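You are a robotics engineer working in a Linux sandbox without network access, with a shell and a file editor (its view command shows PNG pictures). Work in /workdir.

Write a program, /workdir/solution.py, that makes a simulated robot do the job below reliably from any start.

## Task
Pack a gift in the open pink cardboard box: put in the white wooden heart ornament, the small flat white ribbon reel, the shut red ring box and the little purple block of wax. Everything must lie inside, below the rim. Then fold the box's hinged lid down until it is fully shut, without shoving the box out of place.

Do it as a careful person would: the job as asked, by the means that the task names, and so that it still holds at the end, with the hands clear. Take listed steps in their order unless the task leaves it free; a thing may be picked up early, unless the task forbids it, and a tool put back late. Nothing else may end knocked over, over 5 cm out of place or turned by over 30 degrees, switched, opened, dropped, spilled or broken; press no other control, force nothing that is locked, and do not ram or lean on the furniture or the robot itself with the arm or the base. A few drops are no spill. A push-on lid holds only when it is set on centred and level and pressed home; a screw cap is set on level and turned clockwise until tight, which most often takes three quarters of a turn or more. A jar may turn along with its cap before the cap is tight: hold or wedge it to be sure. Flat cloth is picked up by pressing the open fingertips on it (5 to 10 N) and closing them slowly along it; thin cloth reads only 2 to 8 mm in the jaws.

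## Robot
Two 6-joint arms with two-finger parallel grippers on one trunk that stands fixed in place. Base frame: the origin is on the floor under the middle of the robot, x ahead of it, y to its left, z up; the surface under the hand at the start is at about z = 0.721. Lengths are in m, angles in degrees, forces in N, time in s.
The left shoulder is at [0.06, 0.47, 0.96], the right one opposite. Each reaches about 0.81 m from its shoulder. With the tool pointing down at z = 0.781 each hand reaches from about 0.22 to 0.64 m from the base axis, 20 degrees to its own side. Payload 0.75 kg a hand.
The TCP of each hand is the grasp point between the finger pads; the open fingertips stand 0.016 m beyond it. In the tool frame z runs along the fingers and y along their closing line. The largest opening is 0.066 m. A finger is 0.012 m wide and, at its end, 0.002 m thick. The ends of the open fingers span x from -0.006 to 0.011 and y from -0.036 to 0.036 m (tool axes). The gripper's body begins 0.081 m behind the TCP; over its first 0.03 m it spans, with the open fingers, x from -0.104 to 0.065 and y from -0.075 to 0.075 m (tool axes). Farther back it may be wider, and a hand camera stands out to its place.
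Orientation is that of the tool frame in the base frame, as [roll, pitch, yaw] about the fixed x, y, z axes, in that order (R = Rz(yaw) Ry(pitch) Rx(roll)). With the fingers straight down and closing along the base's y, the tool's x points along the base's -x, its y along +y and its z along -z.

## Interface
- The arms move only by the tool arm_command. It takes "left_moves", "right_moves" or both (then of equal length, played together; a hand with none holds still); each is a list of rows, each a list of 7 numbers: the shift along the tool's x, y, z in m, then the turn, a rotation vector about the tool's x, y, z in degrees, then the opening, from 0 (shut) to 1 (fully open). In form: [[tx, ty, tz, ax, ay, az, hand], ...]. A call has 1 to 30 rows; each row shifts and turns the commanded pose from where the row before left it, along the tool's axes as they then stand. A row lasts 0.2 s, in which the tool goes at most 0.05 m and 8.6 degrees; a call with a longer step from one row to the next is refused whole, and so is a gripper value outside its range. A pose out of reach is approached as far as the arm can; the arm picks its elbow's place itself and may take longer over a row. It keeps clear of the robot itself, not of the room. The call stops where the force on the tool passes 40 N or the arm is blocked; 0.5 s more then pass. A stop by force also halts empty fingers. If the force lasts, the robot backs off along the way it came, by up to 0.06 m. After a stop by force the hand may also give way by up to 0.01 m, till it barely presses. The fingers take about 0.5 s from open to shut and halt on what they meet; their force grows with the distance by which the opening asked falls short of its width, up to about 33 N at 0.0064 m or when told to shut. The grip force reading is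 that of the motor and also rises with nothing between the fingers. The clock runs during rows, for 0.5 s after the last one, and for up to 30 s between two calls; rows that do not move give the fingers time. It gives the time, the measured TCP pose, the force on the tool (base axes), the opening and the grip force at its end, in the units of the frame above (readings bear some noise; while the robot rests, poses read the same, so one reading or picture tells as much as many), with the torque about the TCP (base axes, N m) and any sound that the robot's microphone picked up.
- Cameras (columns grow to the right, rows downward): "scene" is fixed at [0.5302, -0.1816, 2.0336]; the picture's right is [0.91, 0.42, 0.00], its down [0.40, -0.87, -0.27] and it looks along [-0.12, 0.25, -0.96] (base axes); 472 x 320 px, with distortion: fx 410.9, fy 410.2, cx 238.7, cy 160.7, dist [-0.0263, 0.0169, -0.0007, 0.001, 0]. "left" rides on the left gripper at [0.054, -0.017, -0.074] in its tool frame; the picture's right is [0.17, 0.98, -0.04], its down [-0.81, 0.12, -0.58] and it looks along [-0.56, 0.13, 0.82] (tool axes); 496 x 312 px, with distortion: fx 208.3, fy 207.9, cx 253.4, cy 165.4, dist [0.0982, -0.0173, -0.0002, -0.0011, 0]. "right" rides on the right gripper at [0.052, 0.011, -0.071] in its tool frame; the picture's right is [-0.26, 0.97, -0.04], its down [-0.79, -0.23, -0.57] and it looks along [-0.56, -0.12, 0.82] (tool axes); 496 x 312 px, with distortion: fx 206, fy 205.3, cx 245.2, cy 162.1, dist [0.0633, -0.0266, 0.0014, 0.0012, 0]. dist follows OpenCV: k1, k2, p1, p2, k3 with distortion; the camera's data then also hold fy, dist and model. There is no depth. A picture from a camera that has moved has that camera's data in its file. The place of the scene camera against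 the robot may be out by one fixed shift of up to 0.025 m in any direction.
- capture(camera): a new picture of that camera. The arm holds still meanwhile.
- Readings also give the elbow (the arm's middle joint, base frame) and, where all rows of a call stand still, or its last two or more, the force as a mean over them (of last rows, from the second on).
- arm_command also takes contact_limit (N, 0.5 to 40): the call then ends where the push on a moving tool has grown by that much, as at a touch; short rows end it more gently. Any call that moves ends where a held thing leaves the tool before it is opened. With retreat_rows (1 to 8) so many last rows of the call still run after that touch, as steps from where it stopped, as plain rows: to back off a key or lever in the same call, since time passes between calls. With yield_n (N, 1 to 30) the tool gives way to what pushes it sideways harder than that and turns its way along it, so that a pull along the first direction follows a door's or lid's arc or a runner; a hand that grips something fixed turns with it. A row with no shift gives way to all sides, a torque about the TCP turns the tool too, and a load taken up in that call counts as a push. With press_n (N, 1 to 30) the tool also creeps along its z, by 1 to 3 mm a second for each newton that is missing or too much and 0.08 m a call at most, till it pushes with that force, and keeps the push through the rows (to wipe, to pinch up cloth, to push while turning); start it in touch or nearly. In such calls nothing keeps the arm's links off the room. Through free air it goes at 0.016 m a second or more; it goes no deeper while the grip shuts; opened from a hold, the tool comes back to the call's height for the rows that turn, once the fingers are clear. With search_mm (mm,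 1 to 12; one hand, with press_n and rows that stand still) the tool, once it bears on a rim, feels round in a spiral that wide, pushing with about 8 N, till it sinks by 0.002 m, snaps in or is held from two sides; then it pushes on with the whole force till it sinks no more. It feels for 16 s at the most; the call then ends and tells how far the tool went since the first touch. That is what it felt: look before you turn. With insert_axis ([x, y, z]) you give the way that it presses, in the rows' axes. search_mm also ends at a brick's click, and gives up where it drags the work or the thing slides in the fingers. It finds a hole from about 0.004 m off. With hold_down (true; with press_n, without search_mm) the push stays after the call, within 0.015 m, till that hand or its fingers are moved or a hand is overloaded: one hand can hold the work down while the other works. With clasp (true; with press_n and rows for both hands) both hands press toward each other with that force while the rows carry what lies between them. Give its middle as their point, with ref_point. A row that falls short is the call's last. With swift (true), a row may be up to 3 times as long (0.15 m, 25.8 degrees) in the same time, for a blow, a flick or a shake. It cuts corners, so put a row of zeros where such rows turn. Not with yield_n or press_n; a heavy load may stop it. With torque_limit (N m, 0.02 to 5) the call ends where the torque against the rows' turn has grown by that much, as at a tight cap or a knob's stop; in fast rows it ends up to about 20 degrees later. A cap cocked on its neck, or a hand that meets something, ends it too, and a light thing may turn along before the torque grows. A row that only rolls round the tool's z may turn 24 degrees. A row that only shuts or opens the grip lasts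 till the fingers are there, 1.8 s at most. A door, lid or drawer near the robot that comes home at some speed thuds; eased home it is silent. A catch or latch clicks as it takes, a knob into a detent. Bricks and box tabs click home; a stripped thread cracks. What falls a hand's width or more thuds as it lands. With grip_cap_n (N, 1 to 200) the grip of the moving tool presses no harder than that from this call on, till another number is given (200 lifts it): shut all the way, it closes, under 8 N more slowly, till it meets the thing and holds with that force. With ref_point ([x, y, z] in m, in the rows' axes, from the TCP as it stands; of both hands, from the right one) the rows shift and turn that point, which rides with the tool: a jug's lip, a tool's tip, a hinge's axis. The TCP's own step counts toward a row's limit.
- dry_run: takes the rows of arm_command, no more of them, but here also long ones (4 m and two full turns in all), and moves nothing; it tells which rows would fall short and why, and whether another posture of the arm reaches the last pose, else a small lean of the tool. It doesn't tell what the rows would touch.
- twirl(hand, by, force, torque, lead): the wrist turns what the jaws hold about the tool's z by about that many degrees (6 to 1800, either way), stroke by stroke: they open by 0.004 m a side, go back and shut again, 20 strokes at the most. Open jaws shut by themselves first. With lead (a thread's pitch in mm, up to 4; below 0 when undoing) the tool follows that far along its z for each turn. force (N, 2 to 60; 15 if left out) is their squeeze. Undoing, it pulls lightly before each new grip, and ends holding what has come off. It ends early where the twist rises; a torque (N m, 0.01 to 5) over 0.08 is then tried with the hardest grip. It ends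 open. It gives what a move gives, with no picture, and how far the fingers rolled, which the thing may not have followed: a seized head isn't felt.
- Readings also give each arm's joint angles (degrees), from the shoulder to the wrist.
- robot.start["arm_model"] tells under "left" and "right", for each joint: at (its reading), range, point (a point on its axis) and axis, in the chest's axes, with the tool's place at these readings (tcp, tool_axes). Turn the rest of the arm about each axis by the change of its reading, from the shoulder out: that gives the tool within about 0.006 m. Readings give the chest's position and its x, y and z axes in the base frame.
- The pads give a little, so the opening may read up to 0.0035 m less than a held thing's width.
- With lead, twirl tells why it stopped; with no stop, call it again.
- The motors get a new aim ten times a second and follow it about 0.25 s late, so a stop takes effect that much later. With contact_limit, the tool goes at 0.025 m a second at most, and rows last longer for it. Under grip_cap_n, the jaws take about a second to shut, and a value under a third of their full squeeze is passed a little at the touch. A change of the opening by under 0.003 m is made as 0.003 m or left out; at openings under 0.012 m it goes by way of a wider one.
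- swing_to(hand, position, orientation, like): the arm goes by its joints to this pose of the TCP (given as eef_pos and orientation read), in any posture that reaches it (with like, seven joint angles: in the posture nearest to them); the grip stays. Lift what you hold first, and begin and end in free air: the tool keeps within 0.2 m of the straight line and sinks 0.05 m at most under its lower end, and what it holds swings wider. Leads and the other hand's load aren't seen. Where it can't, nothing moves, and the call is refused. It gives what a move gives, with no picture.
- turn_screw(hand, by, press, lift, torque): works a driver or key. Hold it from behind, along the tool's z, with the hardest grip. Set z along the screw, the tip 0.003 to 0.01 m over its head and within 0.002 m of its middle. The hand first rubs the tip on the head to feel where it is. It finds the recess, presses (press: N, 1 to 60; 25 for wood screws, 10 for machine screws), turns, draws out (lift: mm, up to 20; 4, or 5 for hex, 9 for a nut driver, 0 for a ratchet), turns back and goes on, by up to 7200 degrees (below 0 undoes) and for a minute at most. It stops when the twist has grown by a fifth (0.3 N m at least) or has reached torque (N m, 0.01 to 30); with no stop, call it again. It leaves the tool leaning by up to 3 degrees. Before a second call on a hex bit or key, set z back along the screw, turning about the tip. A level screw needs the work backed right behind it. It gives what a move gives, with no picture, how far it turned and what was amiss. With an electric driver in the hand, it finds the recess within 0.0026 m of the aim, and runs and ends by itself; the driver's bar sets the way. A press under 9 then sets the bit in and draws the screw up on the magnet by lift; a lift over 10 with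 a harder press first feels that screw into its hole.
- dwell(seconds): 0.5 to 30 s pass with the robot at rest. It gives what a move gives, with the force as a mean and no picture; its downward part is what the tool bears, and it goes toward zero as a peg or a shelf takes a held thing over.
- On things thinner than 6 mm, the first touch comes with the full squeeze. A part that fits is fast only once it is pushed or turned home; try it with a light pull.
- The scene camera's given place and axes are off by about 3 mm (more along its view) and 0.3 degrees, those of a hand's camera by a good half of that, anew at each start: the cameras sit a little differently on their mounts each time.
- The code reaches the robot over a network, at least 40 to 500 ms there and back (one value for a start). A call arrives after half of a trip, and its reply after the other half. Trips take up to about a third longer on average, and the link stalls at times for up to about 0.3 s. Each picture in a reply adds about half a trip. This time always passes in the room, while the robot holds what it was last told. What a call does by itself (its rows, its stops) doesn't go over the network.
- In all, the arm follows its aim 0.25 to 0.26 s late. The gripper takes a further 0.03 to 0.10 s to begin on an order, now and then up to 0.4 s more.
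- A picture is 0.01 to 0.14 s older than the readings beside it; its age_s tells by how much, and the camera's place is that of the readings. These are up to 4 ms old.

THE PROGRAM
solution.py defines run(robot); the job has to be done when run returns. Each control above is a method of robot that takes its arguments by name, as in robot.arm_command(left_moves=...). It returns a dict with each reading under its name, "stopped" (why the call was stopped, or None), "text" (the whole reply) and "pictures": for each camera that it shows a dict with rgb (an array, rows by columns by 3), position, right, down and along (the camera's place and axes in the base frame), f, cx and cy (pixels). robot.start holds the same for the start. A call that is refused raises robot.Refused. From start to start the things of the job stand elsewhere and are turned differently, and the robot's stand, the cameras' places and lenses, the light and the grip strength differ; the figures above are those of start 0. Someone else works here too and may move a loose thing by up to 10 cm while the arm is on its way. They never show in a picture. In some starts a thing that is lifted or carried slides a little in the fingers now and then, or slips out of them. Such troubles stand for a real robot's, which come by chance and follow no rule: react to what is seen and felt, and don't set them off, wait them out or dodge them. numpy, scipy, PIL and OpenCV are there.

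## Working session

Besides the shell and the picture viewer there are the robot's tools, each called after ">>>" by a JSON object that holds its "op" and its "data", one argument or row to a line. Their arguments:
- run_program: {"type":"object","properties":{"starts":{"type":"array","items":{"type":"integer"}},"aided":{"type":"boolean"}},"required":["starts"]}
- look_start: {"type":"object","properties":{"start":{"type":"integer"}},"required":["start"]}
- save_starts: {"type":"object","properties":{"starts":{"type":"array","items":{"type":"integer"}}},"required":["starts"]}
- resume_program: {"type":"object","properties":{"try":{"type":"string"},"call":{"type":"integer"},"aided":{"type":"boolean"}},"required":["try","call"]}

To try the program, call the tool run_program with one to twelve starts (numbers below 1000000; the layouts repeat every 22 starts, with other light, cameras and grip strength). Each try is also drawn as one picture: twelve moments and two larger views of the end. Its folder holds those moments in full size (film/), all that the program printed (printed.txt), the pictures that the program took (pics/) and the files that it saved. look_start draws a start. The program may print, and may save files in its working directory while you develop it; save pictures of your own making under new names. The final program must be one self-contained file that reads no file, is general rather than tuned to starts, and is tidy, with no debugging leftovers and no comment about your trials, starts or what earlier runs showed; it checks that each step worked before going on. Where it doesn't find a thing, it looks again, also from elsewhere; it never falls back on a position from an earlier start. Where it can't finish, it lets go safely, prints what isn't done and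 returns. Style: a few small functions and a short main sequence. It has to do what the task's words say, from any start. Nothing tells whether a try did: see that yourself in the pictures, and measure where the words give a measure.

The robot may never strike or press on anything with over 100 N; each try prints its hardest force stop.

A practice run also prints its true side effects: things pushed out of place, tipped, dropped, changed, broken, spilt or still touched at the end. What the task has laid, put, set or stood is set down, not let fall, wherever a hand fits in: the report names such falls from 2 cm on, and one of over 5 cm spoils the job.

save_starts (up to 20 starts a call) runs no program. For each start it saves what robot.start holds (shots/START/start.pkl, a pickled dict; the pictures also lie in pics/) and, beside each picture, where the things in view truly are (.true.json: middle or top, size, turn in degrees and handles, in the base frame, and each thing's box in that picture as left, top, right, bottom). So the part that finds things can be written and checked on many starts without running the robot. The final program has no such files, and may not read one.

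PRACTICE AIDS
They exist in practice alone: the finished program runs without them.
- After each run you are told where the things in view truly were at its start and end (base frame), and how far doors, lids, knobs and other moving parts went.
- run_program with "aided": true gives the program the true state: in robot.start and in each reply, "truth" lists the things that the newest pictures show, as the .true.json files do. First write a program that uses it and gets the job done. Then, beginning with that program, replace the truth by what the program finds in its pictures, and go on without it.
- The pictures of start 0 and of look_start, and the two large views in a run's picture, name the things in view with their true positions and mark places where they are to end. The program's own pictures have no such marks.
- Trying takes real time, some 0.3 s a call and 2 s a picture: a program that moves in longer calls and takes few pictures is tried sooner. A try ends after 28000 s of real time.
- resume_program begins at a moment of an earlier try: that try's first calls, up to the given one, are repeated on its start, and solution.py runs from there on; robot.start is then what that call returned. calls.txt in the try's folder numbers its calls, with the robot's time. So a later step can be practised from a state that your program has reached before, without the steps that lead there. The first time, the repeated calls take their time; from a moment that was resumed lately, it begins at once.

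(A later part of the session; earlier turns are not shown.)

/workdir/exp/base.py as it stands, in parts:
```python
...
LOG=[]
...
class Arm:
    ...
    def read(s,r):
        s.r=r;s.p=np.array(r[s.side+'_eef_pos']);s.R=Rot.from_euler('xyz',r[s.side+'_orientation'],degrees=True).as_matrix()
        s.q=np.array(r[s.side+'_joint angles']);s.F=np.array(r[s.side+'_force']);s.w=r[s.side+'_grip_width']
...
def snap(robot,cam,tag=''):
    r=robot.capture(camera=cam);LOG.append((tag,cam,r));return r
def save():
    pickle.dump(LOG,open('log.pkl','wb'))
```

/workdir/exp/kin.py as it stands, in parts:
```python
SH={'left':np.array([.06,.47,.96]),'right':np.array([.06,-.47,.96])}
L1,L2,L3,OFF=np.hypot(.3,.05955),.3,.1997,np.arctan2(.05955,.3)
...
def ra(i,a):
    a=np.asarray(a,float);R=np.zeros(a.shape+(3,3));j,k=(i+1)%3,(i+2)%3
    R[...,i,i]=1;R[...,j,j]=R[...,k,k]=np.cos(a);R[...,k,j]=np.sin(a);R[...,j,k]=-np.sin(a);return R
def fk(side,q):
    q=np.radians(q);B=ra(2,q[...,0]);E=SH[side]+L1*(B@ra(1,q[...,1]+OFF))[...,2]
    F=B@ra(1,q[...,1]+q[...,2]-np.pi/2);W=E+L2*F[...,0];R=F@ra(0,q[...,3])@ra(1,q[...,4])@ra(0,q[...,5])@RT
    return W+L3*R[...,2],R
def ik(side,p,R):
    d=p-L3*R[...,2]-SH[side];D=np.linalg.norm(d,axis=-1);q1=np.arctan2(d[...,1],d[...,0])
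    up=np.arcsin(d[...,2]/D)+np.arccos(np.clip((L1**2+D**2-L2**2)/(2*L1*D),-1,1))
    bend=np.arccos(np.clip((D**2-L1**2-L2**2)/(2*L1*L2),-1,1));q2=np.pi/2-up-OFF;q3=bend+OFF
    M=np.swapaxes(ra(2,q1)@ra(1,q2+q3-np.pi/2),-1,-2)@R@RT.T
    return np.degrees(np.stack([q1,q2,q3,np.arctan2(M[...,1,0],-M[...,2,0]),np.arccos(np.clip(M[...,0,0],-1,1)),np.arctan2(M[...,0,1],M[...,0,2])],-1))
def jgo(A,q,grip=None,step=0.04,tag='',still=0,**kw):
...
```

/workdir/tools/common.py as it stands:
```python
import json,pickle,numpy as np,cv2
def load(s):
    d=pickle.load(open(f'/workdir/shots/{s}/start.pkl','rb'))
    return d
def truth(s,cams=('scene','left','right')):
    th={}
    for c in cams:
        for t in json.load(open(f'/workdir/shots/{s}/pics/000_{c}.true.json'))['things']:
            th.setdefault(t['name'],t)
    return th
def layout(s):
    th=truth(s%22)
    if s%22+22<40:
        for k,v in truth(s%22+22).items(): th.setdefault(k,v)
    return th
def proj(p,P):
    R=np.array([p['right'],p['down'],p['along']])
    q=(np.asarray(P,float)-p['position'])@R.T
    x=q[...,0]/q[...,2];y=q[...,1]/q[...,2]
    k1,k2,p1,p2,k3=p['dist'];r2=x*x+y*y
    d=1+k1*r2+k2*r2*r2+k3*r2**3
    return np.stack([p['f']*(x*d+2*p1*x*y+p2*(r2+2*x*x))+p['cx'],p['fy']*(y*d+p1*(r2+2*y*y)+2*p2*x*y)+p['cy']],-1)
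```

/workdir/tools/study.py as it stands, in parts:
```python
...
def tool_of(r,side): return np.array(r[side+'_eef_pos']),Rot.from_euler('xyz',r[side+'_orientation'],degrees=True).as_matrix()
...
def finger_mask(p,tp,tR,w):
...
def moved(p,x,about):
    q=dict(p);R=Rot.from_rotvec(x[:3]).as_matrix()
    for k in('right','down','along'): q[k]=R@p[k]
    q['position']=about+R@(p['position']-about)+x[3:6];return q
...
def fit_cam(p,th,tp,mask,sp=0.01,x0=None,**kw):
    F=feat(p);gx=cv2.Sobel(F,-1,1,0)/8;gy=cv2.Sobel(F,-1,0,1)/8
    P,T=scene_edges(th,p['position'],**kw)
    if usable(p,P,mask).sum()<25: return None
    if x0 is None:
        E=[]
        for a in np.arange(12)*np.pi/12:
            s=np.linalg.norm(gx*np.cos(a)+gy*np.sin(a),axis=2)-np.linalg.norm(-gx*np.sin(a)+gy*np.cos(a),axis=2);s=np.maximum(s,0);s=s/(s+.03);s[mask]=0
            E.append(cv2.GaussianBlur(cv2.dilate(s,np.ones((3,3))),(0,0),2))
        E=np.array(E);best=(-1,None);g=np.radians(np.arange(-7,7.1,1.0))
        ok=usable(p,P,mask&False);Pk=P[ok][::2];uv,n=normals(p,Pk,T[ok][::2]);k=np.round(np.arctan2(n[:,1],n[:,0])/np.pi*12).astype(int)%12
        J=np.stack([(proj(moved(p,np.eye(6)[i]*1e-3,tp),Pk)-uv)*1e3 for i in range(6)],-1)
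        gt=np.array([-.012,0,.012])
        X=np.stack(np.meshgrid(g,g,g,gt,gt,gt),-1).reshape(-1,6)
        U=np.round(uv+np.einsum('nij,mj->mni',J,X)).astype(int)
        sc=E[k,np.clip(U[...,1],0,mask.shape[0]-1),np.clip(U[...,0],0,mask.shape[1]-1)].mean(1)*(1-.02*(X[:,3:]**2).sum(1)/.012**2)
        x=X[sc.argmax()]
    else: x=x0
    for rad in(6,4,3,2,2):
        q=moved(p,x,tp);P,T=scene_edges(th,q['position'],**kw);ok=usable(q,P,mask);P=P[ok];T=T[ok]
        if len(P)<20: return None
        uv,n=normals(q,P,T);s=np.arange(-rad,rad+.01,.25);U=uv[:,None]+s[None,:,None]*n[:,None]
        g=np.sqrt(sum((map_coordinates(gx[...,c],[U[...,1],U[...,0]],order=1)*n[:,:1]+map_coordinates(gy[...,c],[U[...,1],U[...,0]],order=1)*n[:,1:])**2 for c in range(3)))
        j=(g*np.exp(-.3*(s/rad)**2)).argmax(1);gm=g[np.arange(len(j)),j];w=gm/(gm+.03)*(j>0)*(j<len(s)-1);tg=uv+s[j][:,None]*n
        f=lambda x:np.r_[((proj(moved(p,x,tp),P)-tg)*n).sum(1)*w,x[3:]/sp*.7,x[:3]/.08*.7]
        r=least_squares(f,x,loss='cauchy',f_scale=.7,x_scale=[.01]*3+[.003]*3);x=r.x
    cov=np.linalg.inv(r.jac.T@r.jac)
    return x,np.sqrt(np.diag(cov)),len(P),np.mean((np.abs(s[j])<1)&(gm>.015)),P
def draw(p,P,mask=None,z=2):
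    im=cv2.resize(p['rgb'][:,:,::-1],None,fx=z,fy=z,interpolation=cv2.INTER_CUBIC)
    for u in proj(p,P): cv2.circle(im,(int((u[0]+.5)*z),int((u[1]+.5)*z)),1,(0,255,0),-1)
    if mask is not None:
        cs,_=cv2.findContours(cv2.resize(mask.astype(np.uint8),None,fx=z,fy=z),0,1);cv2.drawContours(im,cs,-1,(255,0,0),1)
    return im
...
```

```bash
cd /workdir; cat > exp/col.py <<'E'
def hull_pts():
    P=[[x,y,z] for x in(-.03,.03) for y in np.linspace(-.075,.075,5) for z in(-.075,-.1)]+[[0,y,.016] for y in(-.036,.036)]+[[0,y,-.03] for y in(-.06,.06)]
    P+=[[.065,0,-.07],[-.105,0,-.095],[-.105,0,-.135],[0,0,-.15],[0,0,-.2],[0,0,-.24]]
    return np.array(P)
def safe(side,Q,T,zmin):
    p,R=fk(side,Q);X=p[:,None]+np.einsum('nij,kj->nki',R,hull_pts())
    q=np.radians(Q);E=SH[side]+L1*(ra(2,q[:,0])@ra(1,q[:,1]+OFF))[...,2];W=p-L3*R[...,2]
    X=np.concatenate([X,E[:,None]+np.linspace(0,1,6)[None,:,None]*(W-E)[:,None]],1)
    l=T['shoe box lid'];pv=np.array(l['pivot']);a=np.array(l['axis']);a/=np.linalg.norm(a);u=np.array(l['handles'][0])-pv;u/=np.linalg.norm(u);n=np.cross(a,u)
    loc=(X-pv-u*.145)@np.array([a,u,n]).T
    d=np.linalg.norm(np.maximum(np.abs(loc)-[.09,.145,.03],0),axis=-1)
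    low=np.where(X[...,1]<-.12,1.03,zmin)
    return (d.min(1)>.06)&(X[...,2]>low).all(1)&(X[...,0].min(1)>.08)
E
cat > exp/e4.py <<'E'
def run(robot):
    T={t['name']:t for t in robot.start['truth']};rng=np.random.default_rng(1)
    A={s:Arm(robot,s) for s in('left','right')};home={}
    for s,g in(('left',1),('right',-1)):
        home[s]=np.array([g*10,-25,85,0,100,0.]);q=ik(s,A[s].cp,A[s].cR);jgo(A[s],[q[0],*home[s][1:]]);jgo(A[s],home[s])
    snap(robot,'scene','scene')
    c=np.array(T['shoe box']['centre'])
    for s in A:
        a=A[s];pic=robot.start['pictures'][s];Rc=a.R*0
        p0=np.array(robot.start[s+'_eef_pos']);R0=Rot.from_euler('xyz',robot.start[s+'_orientation'],degrees=True).as_matrix()
        Rc=np.array([pic['right'],pic['down'],pic['along']])@R0;tc=R0.T@(pic['position']-p0)
        n=0
        for it in range(200000):
            q=rng.uniform([-80,-30,22,-50,20,-170],[80,66,130,50,115,170]) if it%2 else rng.uniform([-80,30,22,-40,20,-170],[80,66,70,40,100,170])
            if q[0]*(1 if s=='left' else -1)>0: continue
            p,R=fk(s,q)
            if R[2,2]>-.6: continue
            v=Rc@(R.T@(c-p)-tc)
            if v[2]<.2 or abs(v[0]/v[2])>.55 or not -.55<v[1]/v[2]<-.25 or np.linalg.norm(v)>.6: continue
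            q0=ik(s,a.cp,a.cR)
            if not safe(s,np.linspace(q0,q,30),T,.88).all(): continue
            jgo(a,q,still=1);LOG.append(('v','read',a.r));snap(robot,s,'v');n+=1
            if n==14: break
        print(s,n,it)
        q=ik(s,a.cp,a.cR);jgo(a,[q[0],*home[s][1:5],q[5]]);jgo(a,home[s])
    save()
E
cat exp/base.py exp/kin.py exp/col.py exp/e4.py > solution.py
```

```text
(no output)
```

>>> {"op": "run_program", "data": {
  "starts": [3,13,14,17],
  "aided": true
}}

```text
start 3: the program ran to its end; ended at 23 s after 9 calls; force stops 0; side effects: none; picture: runs/006_start3/film.png
truly, at the start (base frame, m): heart ornament middle [0.304, -0.205, 0.754], turned -34.0 degrees; shoe box middle [0.566, 0.026, 0.76], turned -140.0 degrees; ribbon reel middle [0.284, -0.124, 0.719], turned -13.0 degrees; ring box middle [0.306, 0.006, 0.722], turned 65.0 degrees; wax melt middle [0.29, 0.141, 0.719], turned -40.0 degrees; shoe box lid middle [0.685, -0.116, 0.955], turned to 105.0 degrees (shut 0.0, open 105.0); punch lever middle [0.326, -0.447, 0.91], turned to -0.0 degrees (shut 0.0, open 35.0)
truly, at the end (base frame, m): heart ornament middle [0.304, -0.205, 0.754], turned -34.0 degrees; shoe box middle [0.566, 0.026, 0.76], turned -140.0 degrees; ribbon reel middle [0.284, -0.124, 0.719], turned -13.0 degrees; ring box middle [0.306, 0.006, 0.722], turned 65.0 degrees; wax melt middle [0.29, 0.141, 0.719], turned -40.0 degrees; shoe box lid middle [0.685, -0.116, 0.955], turned to 105.0 degrees (shut 0.0, open 105.0); punch lever middle [0.326, -0.447, 0.91], turned to -0.0 degrees (shut 0.0, open 35.0)
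truly, parts that move: shoe box lid turns from 0 (shut) to 105 (open) degrees: 105 at the start, 105 to 105 on the way, 105 at the end; punch lever turns from 0 (shut) to 35 (open) degrees: -0 at the start, -0 to -0 on the way, -0 at the end; punch ram slides from 0 (shut) to 16 (open) mm: -0 at the start, -0 to -0 on the way, -0 at the end
left 0 199999
right 0 199999

start 13: the program ran to its end; ended at 22 s after 9 calls; force stops 0; side effects: none; picture: runs/006_start13/film.png
truly, at the start (base frame, m): heart ornament middle [0.269, -0.24, 0.766], turned 57.0 degrees; shoe box middle [0.59, -0.104, 0.773], turned 42.0 degrees; ribbon reel middle [0.359, 0.031, 0.732], turned 157.0 degrees; ring box middle [0.322, -0.141, 0.735], turned -134.0 degrees; wax melt middle [0.307, -0.042, 0.732], turned -103.0 degrees; shoe box lid middle [0.465, 0.033, 0.967], turned to 105.0 degrees (shut 0.0, open 105.0); punch lever middle [0.305, -0.475, 0.923], turned to -0.0 degrees (shut 0.0, open 35.0)
truly, at the end (base frame, m): heart ornament middle [0.269, -0.24, 0.766], turned 57.0 degrees; shoe box middle [0.59, -0.104, 0.773], turned 42.0 degrees; ribbon reel middle [0.359, 0.031, 0.732], turned 157.0 degrees; ring box middle [0.322, -0.141, 0.735], turned -134.0 degrees; wax melt middle [0.307, -0.042, 0.732], turned -103.0 degrees; shoe box lid middle [0.465, 0.033, 0.967], turned to 105.0 degrees (shut 0.0, open 105.0); punch lever middle [0.305, -0.475, 0.923], turned to -0.0 degrees (shut 0.0, open 35.0)
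truly, parts that move: shoe box lid turns from 0 (shut) to 105 (open) degrees: 105 at the start, 105 to 105 on the way, 105 at the end; punch lever turns from 0 (shut) to 35 (open) degrees: -0 at the start, -0 to -0 on the way, -0 at the end; punch ram slides from 0 (shut) to 16 (open) mm: -0 at the start, -0 to -0 on the way, -0 at the end
left 0 199999
right 0 199999

start 14: the program ran to its end; ended at 20 s after 9 calls; force stops 0; side effects: none; picture: runs/006_start14/film.png
truly, at the start (base frame, m): heart ornament middle [0.403, -0.208, 0.763], turned -142.0 degrees; shoe box middle [0.445, 0.147, 0.77], turned -163.0 degrees; ribbon reel middle [0.335, -0.058, 0.729], turned -149.0 degrees; ring box middle [0.29, 0.052, 0.732], turned 159.0 degrees; wax melt middle [0.267, 0.142, 0.729], turned 56.0 degrees; shoe box lid middle [0.498, -0.031, 0.964], turned to 105.0 degrees (shut 0.0, open 105.0); punch lever middle [0.359, -0.391, 0.92], turned to -0.0 degrees (shut 0.0, open 35.0); punch ram middle [0.355, -0.342, 0.81], slid to -0.0 (shut 0.0, open 0.016); leather punch press middle [0.358, -0.38, 0.783], turned 5.0 degrees; label printer lid middle [0.475, -0.272, 0.792], turned to -0.0 degrees (shut 0.0, open 105.0)
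truly, at the end (base frame, m): heart ornament middle [0.403, -0.208, 0.763], turned -142.0 degrees; shoe box middle [0.445, 0.147, 0.77], turned -163.0 degrees; ribbon reel middle [0.335, -0.058, 0.729], turned -149.0 degrees; ring box middle [0.29, 0.052, 0.732], turned 159.0 degrees; wax melt middle [0.267, 0.142, 0.729], turned 56.0 degrees; shoe box lid middle [0.498, -0.031, 0.964], turned to 105.0 degrees (shut 0.0, open 105.0); punch lever middle [0.359, -0.391, 0.92], turned to -0.0 degrees (shut 0.0, open 35.0)
truly, parts that move: shoe box lid turns from 0 (shut) to 105 (open) degrees: 105 at the start, 105 to 105 on the way, 105 at the end; punch lever turns from 0 (shut) to 35 (open) degrees: -0 at the start, -0 to -0 on the way, -0 at the end; punch ram slides from 0 (shut) to 16 (open) mm: -0 at the start, -0 to -0 on the way, -0 at the end; label printer lid turns from 0 (shut) to 105 (open) degrees: -0 at the start, -0 to -0 on the way, -0 at the end
left 0 199999
right 0 199999

start 17: the program ran to its end; ended at 22 s after 9 calls; force stops 0; side effects: none; picture: runs/006_start17/film.png
truly, at the start (base frame, m): heart ornament middle [0.28, -0.248, 0.764], turned -68.0 degrees; shoe box middle [0.535, -0.014, 0.77], turned -25.0 degrees; ribbon reel middle [0.303, -0.124, 0.729], turned 83.0 degrees; ring box middle [0.356, -0.043, 0.732], turned 41.0 degrees; wax melt middle [0.317, 0.147, 0.729], turned 97.0 degrees; shoe box lid middle [0.613, 0.154, 0.964], turned to 105.0 degrees (shut 0.0, open 105.0)
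truly, at the end (base frame, m): heart ornament middle [0.28, -0.248, 0.764], turned -68.0 degrees; shoe box middle [0.535, -0.014, 0.77], turned -25.0 degrees; ribbon reel middle [0.303, -0.124, 0.729], turned 83.0 degrees; ring box middle [0.356, -0.043, 0.732], turned 41.0 degrees; wax melt middle [0.317, 0.147, 0.729], turned 97.0 degrees; shoe box lid middle [0.613, 0.154, 0.964], turned to 105.0 degrees (shut 0.0, open 105.0); punch lever middle [0.284, -0.508, 0.92], turned to -0.0 degrees (shut 0.0, open 35.0)
truly, parts that move: shoe box lid turns from 0 (shut) to 105 (open) degrees: 105 at the start, 105 to 105 on the way, 105 at the end; punch lever turns from 0 (shut) to 35 (open) degrees: -0 at the start, -0 to -0 on the way, -0 at the end; punch ram slides from 0 (shut) to 16 (open) mm: -0 at the start, -0 to -0 on the way, -0 at the end
left 0 199999
right 0 199999
```

```bash
cd /workdir; sed -i 's/&(X\[...,0\].min(1)>.08)/\&(p[:,0]>.15)/; s/low=np.where(X\[...,1\]<-.12,1.03,zmin)/low=np.where((X[...,1]<-.2)\&(X[...,0]>.2),1.0,zmin)/' exp/col.py; cat exp/base.py exp/kin.py exp/col.py exp/e4.py > solution.py; tail -3 exp/col.py
```

```text
    d=np.linalg.norm(np.maximum(np.abs(loc)-[.09,.145,.03],0),axis=-1)
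    low=np.where((X[...,1]<-.2)&(X[...,0]>.2),1.0,zmin)
    return (d.min(1)>.06)&(X[...,2]>low).all(1)&(p[:,0]>.15)
```

>>> {"op": "run_program", "data": {
  "starts": [3,13,17],
  "aided": true
}}

```text
start 3: the program ran to its end; ended at 147 s after 68 calls; force stops 0; side effects: none; picture: runs/007_start3/film.png
truly, at the start (base frame, m): heart ornament middle [0.304, -0.205, 0.754], turned -34.0 degrees; shoe box middle [0.566, 0.026, 0.76], turned -140.0 degrees; ribbon reel middle [0.284, -0.124, 0.719], turned -13.0 degrees; ring box middle [0.306, 0.006, 0.722], turned 65.0 degrees; wax melt middle [0.29, 0.141, 0.719], turned -40.0 degrees; shoe box lid middle [0.685, -0.116, 0.955], turned to 105.0 degrees (shut 0.0, open 105.0); punch lever middle [0.326, -0.447, 0.91], turned to -0.0 degrees (shut 0.0, open 35.0)
truly, at the end (base frame, m): heart ornament middle [0.304, -0.205, 0.754], turned -34.0 degrees; shoe box middle [0.566, 0.026, 0.76], turned -140.0 degrees; ribbon reel middle [0.284, -0.124, 0.719], turned -13.0 degrees; ring box middle [0.306, 0.006, 0.722], turned 65.0 degrees; wax melt middle [0.29, 0.141, 0.719], turned -40.0 degrees; shoe box lid middle [0.685, -0.116, 0.955], turned to 105.0 degrees (shut 0.0, open 105.0); punch lever middle [0.326, -0.447, 0.91], turned to -0.0 degrees (shut 0.0, open 35.0); punch ram middle [0.327, -0.399, 0.801], slid to -0.0 (shut 0.0, open 0.016)
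truly, parts that move: shoe box lid turns from 0 (shut) to 105 (open) degrees: 105 at the start, 105 to 105 on the way, 105 at the end; punch lever turns from 0 (shut) to 35 (open) degrees: -0 at the start, -0 to -0 on the way, -0 at the end; punch ram slides from 0 (shut) to 16 (open) mm: -0 at the start, -0 to -0 on the way, -0 at the end; ring box lid turns from 0 (shut) to 105 (open) degrees: -0 at the start, -0 to -0 on the way, -0 at the end; counting money box lid turns from 0 (shut) to 105 (open) degrees: -0 at the start, -0 to -0 on the way, -0 at the end; label printer lid turns from 0 (shut) to 105 (open) degrees: -0 at the start, -0 to -0 on the way, -0 at the end; left armrest turns from 0 (shut) to 90 (open) degrees: -0 at the start, -0 to -0 on the way, -0 at the end; cordless clothes steamer power slides from 0 (shut) to 14 (open) mm: 0 at the start, 0 to 0 on the way, 0 at the end
left 14 1302
right 14 1568

start 13: the program ran to its end; ended at 152 s after 69 calls; force stops 0; side effects: none; picture: runs/007_start13/film.png
truly, at the start (base frame, m): heart ornament middle [0.269, -0.24, 0.766], turned 57.0 degrees; shoe box middle [0.59, -0.104, 0.773], turned 42.0 degrees; ribbon reel middle [0.359, 0.031, 0.732], turned 157.0 degrees; ring box middle [0.322, -0.141, 0.735], turned -134.0 degrees; wax melt middle [0.307, -0.042, 0.732], turned -103.0 degrees; shoe box lid middle [0.465, 0.033, 0.967], turned to 105.0 degrees (shut 0.0, open 105.0); punch lever middle [0.305, -0.475, 0.923], turned to -0.0 degrees (shut 0.0, open 35.0)
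truly, at the end (base frame, m): heart ornament middle [0.269, -0.24, 0.766], turned 57.0 degrees; shoe box middle [0.59, -0.104, 0.773], turned 42.0 degrees; ribbon reel middle [0.359, 0.031, 0.732], turned 157.0 degrees; ring box middle [0.322, -0.141, 0.735], turned -134.0 degrees; wax melt middle [0.307, -0.042, 0.732], turned -103.0 degrees; shoe box lid middle [0.465, 0.033, 0.967], turned to 105.0 degrees (shut 0.0, open 105.0); punch lever middle [0.305, -0.475, 0.923], turned to -0.0 degrees (shut 0.0, open 35.0)
truly, parts that move: shoe box lid turns from 0 (shut) to 105 (open) degrees: 105 at the start, 105 to 105 on the way, 105 at the end; punch lever turns from 0 (shut) to 35 (open) degrees: -0 at the start, -0 to -0 on the way, -0 at the end; punch ram slides from 0 (shut) to 16 (open) mm: -0 at the start, -0 to -0 on the way, -0 at the end; left armrest turns from 0 (shut) to 90 (open) degrees: -0 at the start, -0 to -0 on the way, -0 at the end; counting money box lid turns from 0 (shut) to 105 (open) degrees: -0 at the start, -0 to -0 on the way, -0 at the end; label printer lid turns from 0 (shut) to 105 (open) degrees: -0 at the start, -0 to -0 on the way, -0 at the end; bobble remover power slides from 0 (shut) to 14 (open) mm: -0 at the start, -0 to -0 on the way, -0 at the end; ring box lid turns from 0 (shut) to 105 (open) degrees: -0 at the start, -0 to -0 on the way, -0 at the end
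left 14 13821
right 14 2932

start 17: the program ran to its end; ended at 139 s after 68 calls; force stops 0; side effects: none; picture: runs/007_start17/film.png
truly, at the start (base frame, m): heart ornament middle [0.28, -0.248, 0.764], turned -68.0 degrees; shoe box middle [0.535, -0.014, 0.77], turned -25.0 degrees; ribbon reel middle [0.303, -0.124, 0.729], turned 83.0 degrees; ring box middle [0.356, -0.043, 0.732], turned 41.0 degrees; wax melt middle [0.317, 0.147, 0.729], turned 97.0 degrees; shoe box lid middle [0.613, 0.154, 0.964], turned to 105.0 degrees (shut 0.0, open 105.0)
truly, at the end (base frame, m): heart ornament middle [0.28, -0.248, 0.764], turned -68.0 degrees; shoe box middle [0.535, -0.014, 0.77], turned -25.0 degrees; ribbon reel middle [0.303, -0.124, 0.729], turned 83.0 degrees; ring box middle [0.356, -0.043, 0.732], turned 41.0 degrees; wax melt middle [0.317, 0.147, 0.729], turned 97.0 degrees; shoe box lid middle [0.613, 0.154, 0.964], turned to 105.0 degrees (shut 0.0, open 105.0); punch lever middle [0.284, -0.508, 0.92], turned to -0.0 degrees (shut 0.0, open 35.0)
truly, parts that move: shoe box lid turns from 0 (shut) to 105 (open) degrees: 105 at the start, 105 to 105 on the way, 105 at the end; punch lever turns from 0 (shut) to 35 (open) degrees: -0 at the start, -0 to -0 on the way, -0 at the end; punch ram slides from 0 (shut) to 16 (open) mm: -0 at the start, -0 to -0 on the way, -0 at the end; ring box lid turns from 0 (shut) to 105 (open) degrees: -0 at the start, -0 to -0 on the way, -0 at the end; label printer lid turns from 0 (shut) to 105 (open) degrees: -0 at the start, -0 to -0 on the way, -0 at the end; counting money box lid turns from 0 (shut) to 105 (open) degrees: -0 at the start, -0 to -0 on the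 way, -0 at the end; bobble remover power slides from 0 (shut) to 14 (open) mm: -0 at the start, -0 to -0 on the way, -0 at the end; cordless clothes steamer power slides from 0 (shut) to 14 (open) mm: 0 at the start, 0 to 0 on the way, 0 at the end
left 14 2844
right 14 1183
```

```bash
cd /workdir; sed -i 's/round_box(th\[.ring box.\],cam,.024,.006,.042,.005)/round_box(th["ring box"],cam,.024,.006,.035,.005)/' tools/study.py; cat > tools/study2.py <<'E'
from study import *
exec(open('/workdir/exp/kin.py').read().split('def jgo')[0])
res={}
for s in (3,13,17):
    log=pickle.load(open(f'/workdir/runs/007_start{s}/log.pkl','rb'));th=layout(s)
    for i,(tag,c,r) in enumerate(log):
        if tag=='v' and c in('left','right'):
            rd=log[i-1][2];tp,tR=tool_of(rd,c);p=r['pictures'][c];m=finger_mask(p,tp,tR,rd[c+'_grip_width'])
            o=fit_cam(p,th,tp,m)
            if o is None: continue
            x,sd,n,inl,P=o;q=ik(c,tp,tR);mv=log[i-2][2]
            res.setdefault((s,c),[]).append((x,sd,n,inl,q,tp,tR,mv['q0'],mv['qc']))
            if s==3 or (s==17 and c=='right'): print(s,c[0],'rot',np.degrees(x[:3]).round(1),'tool',np.degrees(tR.T@x[:3]).round(1),'mm',(x[3:]*1e3).round(0),'sd',(sd[3:]*1e3).max().round(1),round(inl,2),q.round(0))
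pickle.dump(res,open('/tmp/res.pkl','wb'))
E
python3 tools/study2.py | sed 's/  */ /g'
```

```text
3 l rot [0.7 1.4 1.3] tool [-0.7 -1.5 -1.1] mm [-5. 9. -9.] sd 2.6 0.79 [ -52. 17. 63. 13. 68. -157.]
3 l rot [1.2 2. 0.8] tool [ 0.2 -2.3 -0.9] mm [-1. 8. -4.] sd 1.7 0.76 [-45. 49. 25. 1. 84. 169.]
3 l rot [ 0.1 2.2 -0.2] tool [ 2. 0.8 -0.6] mm [-5. 5. -2.] sd 2.3 0.81 [ -7. 30. 31. -21. 111. 53.]
3 l rot [3.3 1.8 2.1] tool [-4.2 0.2 -1. ] mm [-2. 1. -3.] sd 2.3 0.86 [-42. 32. 78. 7. 41. -61.]
3 l rot [2.7 4.1 1.5] tool [ 4.7 1.7 -0.8] mm [13. -4. 4.] sd 2.1 0.81 [-47. 21. 57. 13. 75. 63.]
3 l rot [-0.5 2.8 0.3] tool [ 2.3 -0.1 -1.7] mm [-0. 7. -3.] sd 1.4 0.73 [-20. -2. 96. -20. 55. 76.]
3 l rot [-1.1 2.8 0.2] tool [ 2. -0.6 -2.2] mm [ 1. 2. -5.] sd 1.0 0.84 [-28. -7. 125. -42. 26. 96.]
3 l rot [-0.2 2.9 -0.1] tool [ 0. -2.8 -0.9] mm [ 6. 14. 0.] sd 4.3 0.71 [-35. 32. 34. -6. 89. 142.]
3 l rot [-0.3 2. -0.3] tool [ 1.8 -0.3 -0.8] mm [-5. 5. 0.] sd 1.7 0.72 [ -6. 34. 39. -29. 93. 82.]
3 l rot [-0.7 3.5 -0.3] tool [ 2.6 -1.6 -1.9] mm [ 4. 6. -3.] sd 0.9 0.92 [-21. 42. 61. -33. 54. 106.]
3 l rot [3.1 3.1 0.8] tool [ 4.4 -0.7 -0.3] mm [ 8. -2. 7.] sd 1.2 0.79 [-35. 29. 70. -3. 43. 116.]
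3 l rot [-0.4 2.7 -0.2] tool [ 0.4 -2.4 -1.1] mm [1. 9. 4.] sd 2.6 0.82 [-14. 28. 53. -28. 90. 145.]
3 l rot [-1.4 1.7 -0.3] tool [-1.7 0.2 -1.4] mm [-8. -4. -5.] sd 2.0 0.83 [ -3. -12. 107. -39. 53. -112.]
3 l rot [ 2.3 3.7 -0.6] tool [ 4.3 -0.4 -0.5] mm [ 8. -1. 4.] sd 1.4 0.81 [-29. 45. 43. -15. 67. 101.]
3 r rot [-1.1 -0.2 1. ] tool [ 0.5 0.1 -1.4] mm [-1. -2. -2.] sd 0.9 0.84 [ 68. 49. 42. -25. 76. 44.]
3 r rot [-1.4 1.5 1.5] tool [-1. 1.7 -1.6] mm [6. 0. 3.] sd 2.2 0.8 [ 45. 50. 31. -5. 83. -16.]
3 r rot [-0.7 -0.8 0.8] tool [ 0.2 -0.2 -1.4] mm [ 0. -2. -2.] sd 1.1 0.9 [43. 38. 72. 14. 29. 45.]
3 r rot [-1.2 -0.9 0.4] tool [ 0.6 -0.6 -1.3] mm [-0. -2. -3.] sd 0.9 0.94 [ 67. 38. 61. -34. 49. 83.]
3 r rot [-0.5 -0.7 1.3] tool [ 0.4 0. -1.5] mm [-1. 1. -5.] sd 1.7 0.84 [ 34. -20. 124. 34. 52. 51.]
3 r rot [-1. -0.3 0.7] tool [ 0.6 0.4 -1.1] mm [ 0. 2. -3.] sd 2.3 0.71 [ 50. -16. 115. 6. 41. 35.]
3 r rot [-0.7 0.7 1.7] tool [ 0.3 1.3 -1.4] mm [ 10. -14. 2.] sd 1.6 0.85 [ 66. 34. 57. -29. 58. 106.]
3 r rot [-1.3 0.7 1.3] tool [ 0.6 0.5 -1.8] mm [ 7. -6. 2.] sd 4.6 0.75 [ 75. 33. 44. -30. 97. 80.]
3 r rot [-0.8 -0.4 0.6] tool [ 0.3 0.5 -0.9] mm [-5. -2. -3.] sd 1.5 0.94 [ 53. 40. 42. -24. 82. -42.]
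3 r rot [-0.8 2.2 0.8] tool [ 2.3 0.3 -0.8] mm [11. -9. 8.] sd 1.8 0.81 [ 58. 36. 60. -39. 55. 152.]
3 r rot [-0.8 -0.3 0.7] tool [-0.2 0.1 -1.1] mm [-2. -5. -3.] sd 1.7 0.7 [ 46. 37. 62. -17. 44. -92.]
3 r rot [-0.3 -0.4 1. ] tool [ 0.3 0.2 -1.1] mm [-5. -7. -4.] sd 2.1 0.78 [ 61. 36. 38. -25. 87. -107.]
3 r rot [-0.5 -1. 1.1] tool [ 0.5 -0.3 -1.5] mm [-3. -1. -2.] sd 1.8 0.83 [44. 43. 43. 12. 72. 20.]
3 r rot [-0.7 -0.2 1. ] tool [ 0.4 0. -1.2] mm [-1. -2. -3.] sd 1.8 0.87 [ 54. 35. 54. -16. 84. 14.]
17 r rot [ 2.3 4.5 -4.6] tool [-2.3 1.5 6.3] mm [ 4. 11. 15.] sd 1.7 0.77 [43. 42. 46. 13. 71. 20.]
17 r rot [ 5.2 1.1 -1.5] tool [-3. 3.2 3.4] mm [-11. -13. 15.] sd 2.0 0.78 [28. 40. 25. 21. 80. 83.]
17 r rot [ 3.2 2.5 -2. ] tool [2.9 1. 3.4] mm [-6. -2. 3.] sd 2.2 0.83 [ 58. 42. 30. -22. 91. 163.]
17 r rot [ 3.6 3.4 -3.6] tool [ 1.5 -2.8 5.2] mm [-4. -8. -0.] sd 1.2 0.61 [ 61. 40. 58. -31. 63. -121.]
17 r rot [ 4.3 1.9 -2.8] tool [-2.4 -3.8 3.1] mm [-5. -5. 17.] sd 2.8 0.71 [ 28. 50. 35. 29. 83. -33.]
17 r rot [ 5. 3.4 -2.5] tool [ 4.1 -1.3 4.9] mm [ -4. -16. 1.] sd 2.4 0.61 [ 50. 18. 55. -8. 82. -147.]
17 r rot [ 4. 3. -3.] tool [3.4 0.6 4.7] mm [-2. -7. 11.] sd 3.2 0.76 [ 43. 34. 57. 15. 63. -168.]
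17 r rot [ 3.2 3.6 -1.7] tool [-2.9 -2.8 3.1] mm [-9. -4. -4.] sd 2.2 0.76 [ 71. 22. 48. -34. 98. -46.]
17 r rot [ 4.7 2.7 -2.9] tool [ 1.4 -2.8 5.3] mm [-13. -8. 3.] sd 1.5 0.72 [ 45. -3. 91. -12. 62. -104.]
17 r rot [ 3.8 2.8 -1.6] tool [-2.9 -2.8 2.9] mm [-1. 6. 10.] sd 1.5 0.61 [ 27. 31. 39. 6. 93. -50.]
17 r rot [ 3.1 3.4 -4.2] tool [-0.8 2.9 5.4] mm [-4. 3. 5.] sd 1.1 0.88 [ 57. 25. 73. -16. 63. 70.]
17 r rot [ 3.9 4.2 -2.1] tool [-4.7 -2.9 2.7] mm [-1. -5. 8.] sd 2.2 0.68 [ 54. 38. 36. -0. 100. -25.]
17 r rot [ 1.6 3.1 -2.1] tool [-1.3 2.9 2.5] mm [-8. 11. 7.] sd 2.0 0.83 [ 57. 26. 41. -15. 102. 43.]
17 r rot [ 6.2 2.7 -1.7] tool [-4.3 -1.5 5.2] mm [ -2. -10. 12.] sd 2.2 0.72 [ 24. -26. 114. 18. 57. -11.]
```

```bash
cd /workdir; sed -i 's/return x,np.sqrt(np.diag(cov)),len(P)/global COV;COV=cov\n    return x,np.sqrt(np.diag(cov)),len(P)/' tools/study.py; sed -i 's/o=fit_cam(p,th,tp,m)/o=fit_cam(p,th,tp,m,sp=0.03)/; s/(x,sd,n,inl,q,tp,tR/(x,study.COV,n,inl,q,tp,tR/; s/^res={}/import study;res={}/' tools/study2.py; python3 tools/study2.py >/dev/null; cat > tools/study3.py <<'E'
from study import *
exec(open('/workdir/exp/kin.py').read().split('def jgo')[0])
res=pickle.load(open('/tmp/res.pkl','rb'))
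def jac(side,q):
    p,R=fk(side,q);J=np.zeros((6,6))
    for i in range(6):
        p2,R2=fk(side,q+np.eye(6)[i]*1e-3);J[:3,i]=Rot.from_matrix(R2@R.T).as_rotvec()*1e3;J[3:,i]=(p2-p)*1e3
    return J
def torques(side,q):
    def pot(q):
        p,R=fk(side,q);r=np.radians(q);E=SH[side]+L1*(ra(2,r[0])@ra(1,r[1]+OFF))[:,2];W=p-L3*R[:,2]
        return 9.8*(.8*(E[2]*.7)+.73*(E[2]*.45+W[2]*.55)+.75*(W+R[:,2]*.08-R[:,0]*.008)[2])
    return np.array([-(pot(q+np.eye(6)[i]*1e-3)-pot(q))/np.radians(1e-3) for i in range(6)])
def design(side,row,kinds):
    x,cov,n,inl,q,tp,tR,q0,qc=row;J=jac(side,q);tq=torques(side,q);cols=[]
    if 'off' in kinds: cols.append(J)
    if 'sag' in kinds: cols.append((J*tq)[:,1:5])
    if 'sgn' in kinds: cols.append((J*np.tanh(tq/.03))[:,[3,5]])
    if 'dir' in kinds: cols.append(J*np.sign(qc-q0))
    if 'tool' in kinds: cols.append(np.vstack([np.zeros((3,3)),tR])*.01)
    if 'toolrot' in kinds: cols.append(np.vstack([tR[:,:2],np.zeros((3,2))])*np.pi/180)
    if 'base' in kinds: cols.append(np.vstack([np.zeros((3,3)),np.eye(3)])*.01)
    if 'baserot' in kinds: cols.append(np.array([[*e,*np.cross(e,tp-SH[side])] for e in np.eye(3)[:2]]).T*np.pi/180)
    return np.hstack(cols)
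for kinds in [('off',),('off','tool'),('off','base'),('off','base','tool'),('off','base','baserot'),('off','base','sag'),('off','base','dir'),('off','base','sgn'),('off','base','sgn','sag','dir'),('off','base','tool','dir','sgn')]:
    print(kinds)
    for key,rows in res.items():
        A=[design(key[1],r,kinds) for r in rows]
        W=[np.linalg.cholesky(np.linalg.inv(r[1]*2+np.diag([.002**2]*3+[.001**2]*3))).T for r in rows]
        f=lambda z:np.r_[np.concatenate([w@(a@z-r[0]) for a,w,r in zip(A,W,rows)]),z/3]
        z=least_squares(f,np.zeros(A[0].shape[1]),loss='soft_l1').x
        E=np.array([a@z-r[0] for a,r in zip(A,rows)])
        print('  ',key,'chi',np.median(np.abs(f(z)[:-len(z)])).round(2),'rot',np.degrees(np.median(np.linalg.norm(E[:,:3],axis=1))).round(2),'mm',(1e3*np.median(np.linalg.norm(E[:,3:],axis=1))).round(1),z.round(1) if len(kinds) in(2,3) and kinds[-1] in('base','dir','sgn','sag') else '')
E
python3 tools/study3.py | sed 's/  */ /g'
```

```text
('off',)
 (3, 'left') chi 1.18 rot 0.86 mm 7.8 
 (3, 'right') chi 0.94 rot 0.7 mm 4.1 
 (13, 'left') chi 0.82 rot 0.76 mm 6.2 
 (13, 'right') chi 0.92 rot 0.86 mm 6.4 
 (17, 'left') chi 1.07 rot 1.03 mm 5.5 
 (17, 'right') chi 1.38 rot 1.16 mm 7.9 
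('off', 'tool')
 (3, 'left') chi 1.03 rot 0.84 mm 6.8 
 (3, 'right') chi 0.8 rot 0.69 mm 4.1 
 (13, 'left') chi 0.8 rot 0.69 mm 5.9 
 (13, 'right') chi 0.86 rot 0.89 mm 5.9 
 (17, 'left') chi 0.81 rot 0.99 mm 6.6 
 (17, 'right') chi 0.99 rot 1.17 mm 7.4 
('off', 'base')
 (3, 'left') chi 1.02 rot 0.79 mm 7.8 [ 0.8 0.4 -0.2 -1.2 2.5 -0.1 0.5 0. 0.1]
 (3, 'right') chi 0.76 rot 0.63 mm 4.2 [-0.2 -0.7 0.6 0.1 0.4 -1.6 0. 0.2 -0.5]
 (13, 'left') chi 0.67 rot 0.58 mm 4.9 [ 0.5 -0.9 0.6 -0.9 -0.5 -3.1 -0.2 -0.3 -0.5]
 (13, 'right') chi 0.91 rot 0.7 mm 5.6 [ 0.9 -0.9 0.8 -1.8 -0.2 2. 0.3 -0.2 -0.5]
 (17, 'left') chi 0.8 rot 0.81 mm 4.6 [-1.2 -0.1 -0.2 3.2 1.3 0.6 0.2 0.2 -0.4]
 (17, 'right') chi 1.23 rot 1.25 mm 8.5 [-2.2 -0.6 0.1 4.5 -0.1 1.3 -1. 0.4 0.3]
('off', 'base', 'tool')
 (3, 'left') chi 1.07 rot 0.82 mm 6.8 
 (3, 'right') chi 0.64 rot 0.64 mm 3.8 
 (13, 'left') chi 0.51 rot 0.58 mm 4.7 
 (13, 'right') chi 0.91 rot 0.67 mm 5.2 
 (17, 'left') chi 0.74 rot 0.78 mm 5.3 
 (17, 'right') chi 0.7 rot 1.25 mm 8.6 
('off', 'base', 'baserot')
 (3, 'left') chi 1.11 rot 0.77 mm 8.0 
 (3, 'right') chi 0.79 rot 0.6 mm 4.0 
 (13, 'left') chi 0.64 rot 0.61 mm 5.1 
 (13, 'right') chi 0.85 rot 0.74 mm 5.3 
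 (17, 'left') chi 0.7 rot 0.73 mm 4.8 
 (17, 'right') chi 1.2 rot 1.15 mm 7.7 
('off', 'base', 'sag')
 (3, 'left') chi 0.96 rot 0.83 mm 7.5 [ 0.9 -0.2 -0.7 -1.3 2.7 -0.1 0. 0.2 0.5 -0.6 0.6 -0.1 0.1]
 (3, 'right') chi 0.64 rot 0.6 mm 3.5 [-0.3 0.3 -0.4 0.1 0.5 -1.6 -0.1 0.1 -0.2 -0.6 -0.1 0. -0.3]
 (13, 'left') chi 0.57 rot 0.59 mm 5.2 [ 0.5 -0.8 1.6 -0.9 -0.6 -3.1 0. -0.3 -0.1 -0.2 -0.2 -0.3 -0.4]
 (13, 'right') chi 0.81 rot 0.66 mm 5.2 [ 0.9 -0.3 1.2 -1.8 -0.4 2.1 -0. -0.2 -0.2 0.5 0.2 -0.4 -0.4]
 (17, 'left') chi 0.85 rot 0.84 mm 4.7 [-1.2 -0.4 1.2 3.2 1.2 0.6 0. -0.3 -0.2 -0.2 0.2 0.2 -0.5]
 (17, 'right') chi 1.19 rot 1.24 mm 8.3 [-2.4 -0.4 -1. 4.5 -0.1 1.1 0. 0.3 -0.3 -0. -1.1 0.4 0.3]
('off', 'base', 'dir')
 (3, 'left') chi 1.09 rot 0.74 mm 7.6 [ 0.9 0.5 -0.3 -1.2 2.6 -0.1 0. 0. 0. 0.1 -0. -0. 0.5 0. 0.1]
 (3, 'right') chi 0.73 rot 0.63 mm 4.2 [-0.2 -0.6 0.5 0. 0.4 -1.6 0. -0. -0. 0. 0. -0. 0. 0.1 -0.5]
 (13, 'left') chi 0.61 rot 0.59 mm 4.8 [ 0.5 -1. 0.7 -0.9 -0.6 -3.1 -0. 0. -0. -0. -0. -0.1 -0.1 -0.3 -0.5]
 (13, 'right') chi 0.95 rot 0.7 mm 5.2 [ 0.9 -1. 0.9 -1.8 -0.2 2. -0. -0. -0.1 -0. -0.1 0. 0.3 -0.3 -0.5]
 (17, 'left') chi 0.82 rot 0.76 mm 4.8 [-1.3 -0.4 -0. 3.3 1.4 0.5 0. 0.1 -0. 0. 0. 0.2 0.3 0.1 -0.6]
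 (17, 'right') chi 1.06 rot 1.15 mm 8.0 [-2.4 -0.4 -0.4 4.5 0.3 1. 0.1 0.1 0.1 0.2 -0.1 0.2 -1.1 0.4 0.2]
('off', 'base', 'sgn')
 (3, 'left') chi 1.1 rot 0.83 mm 7.5 [ 0.9 0.3 -0.1 -1.2 2.6 -0.1 0.1 -0. 0.5 -0.1 0.1]
 (3, 'right') chi 0.74 rot 0.61 mm 4.4 [-0.3 -0.7 0.6 0.1 0.4 -1.6 0. -0.1 0. 0.2 -0.5]
 (13, 'left') chi 0.61 rot 0.58 mm 4.9 [ 0.5 -0.9 0.6 -0.4 -0.6 -3.1 -0.5 -0.1 -0.1 -0.3 -0.5]
 (13, 'right') chi 0.85 rot 0.72 mm 5.7 [ 0.8 -0.9 0.8 -1.8 -0.2 2. 0. -0. 0.3 -0.2 -0.5]
 (17, 'left') chi 0.82 rot 0.83 mm 4.6 [-1.3 -0.1 -0.3 3.2 1.3 0.5 -0. 0.1 0.2 0.3 -0.5]
 (17, 'right') chi 1.19 rot 1.22 mm 8.3 [-2.4 -0.4 -0. 4.5 -0.1 1.1 -0.1 -0. -1.1 0.4 0.3]
('off', 'base', 'sgn', 'sag', 'dir')
 (3, 'left') chi 0.94 rot 0.95 mm 8.2 
 (3, 'right') chi 0.63 rot 0.59 mm 3.7 
 (13, 'left') chi 0.65 rot 0.58 mm 5.0 
 (13, 'right') chi 0.81 rot 0.66 mm 5.0 
 (17, 'left') chi 0.85 rot 0.76 mm 4.7 
 (17, 'right') chi 1.12 rot 1.1 mm 8.0 
('off', 'base', 'tool', 'dir', 'sgn')
 (3, 'left') chi 0.97 rot 0.87 mm 6.4 
 (3, 'right') chi 0.63 rot 0.63 mm 3.9 
 (13, 'left') chi 0.47 rot 0.6 mm 4.8 
 (13, 'right') chi 0.91 rot 0.7 mm 5.2 
 (17, 'left') chi 0.67 rot 0.71 mm 5.0 
 (17, 'right') chi 0.76 rot 1.19 mm 8.3 
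```

```bash
cd /workdir; cat > /tmp/a.py <<'E'
import sys; sys.path.insert(0,'/workdir/tools')
from study import *
ims=[]
for s,idx in((17,(15,17,20,23)),(3,(0,4))):
    log=pickle.load(open(f'/workdir/runs/007_start{s}/log.pkl','rb'));th=layout(s)
    V=[i for i,(tag,c,r) in enumerate(log) if tag=='v' and c in('left','right')]
    for k in idx:
        i=V[k];tag,c,r=log[i];rd=log[i-1][2];tp,tR=tool_of(rd,c);p=r['pictures'][c];m=finger_mask(p,tp,tR,rd[c+'_grip_width'])
        x,sd,n,inl,P=fit_cam(p,th,tp,m,sp=.03)
        q=moved(p,x,tp);im=draw(q,P[::2],None,3);u=np.median(proj(q,P),0)*3
        x0=int(np.clip(u[0]-310,0,im.shape[1]-620));ims.append(im[:600,x0:x0+620])
cv2.imwrite('view/a.png',np.vstack([np.hstack(ims[:3]),np.hstack(ims[3:])]))
E
python3 /tmp/a.py
```

```text
(no output)
```

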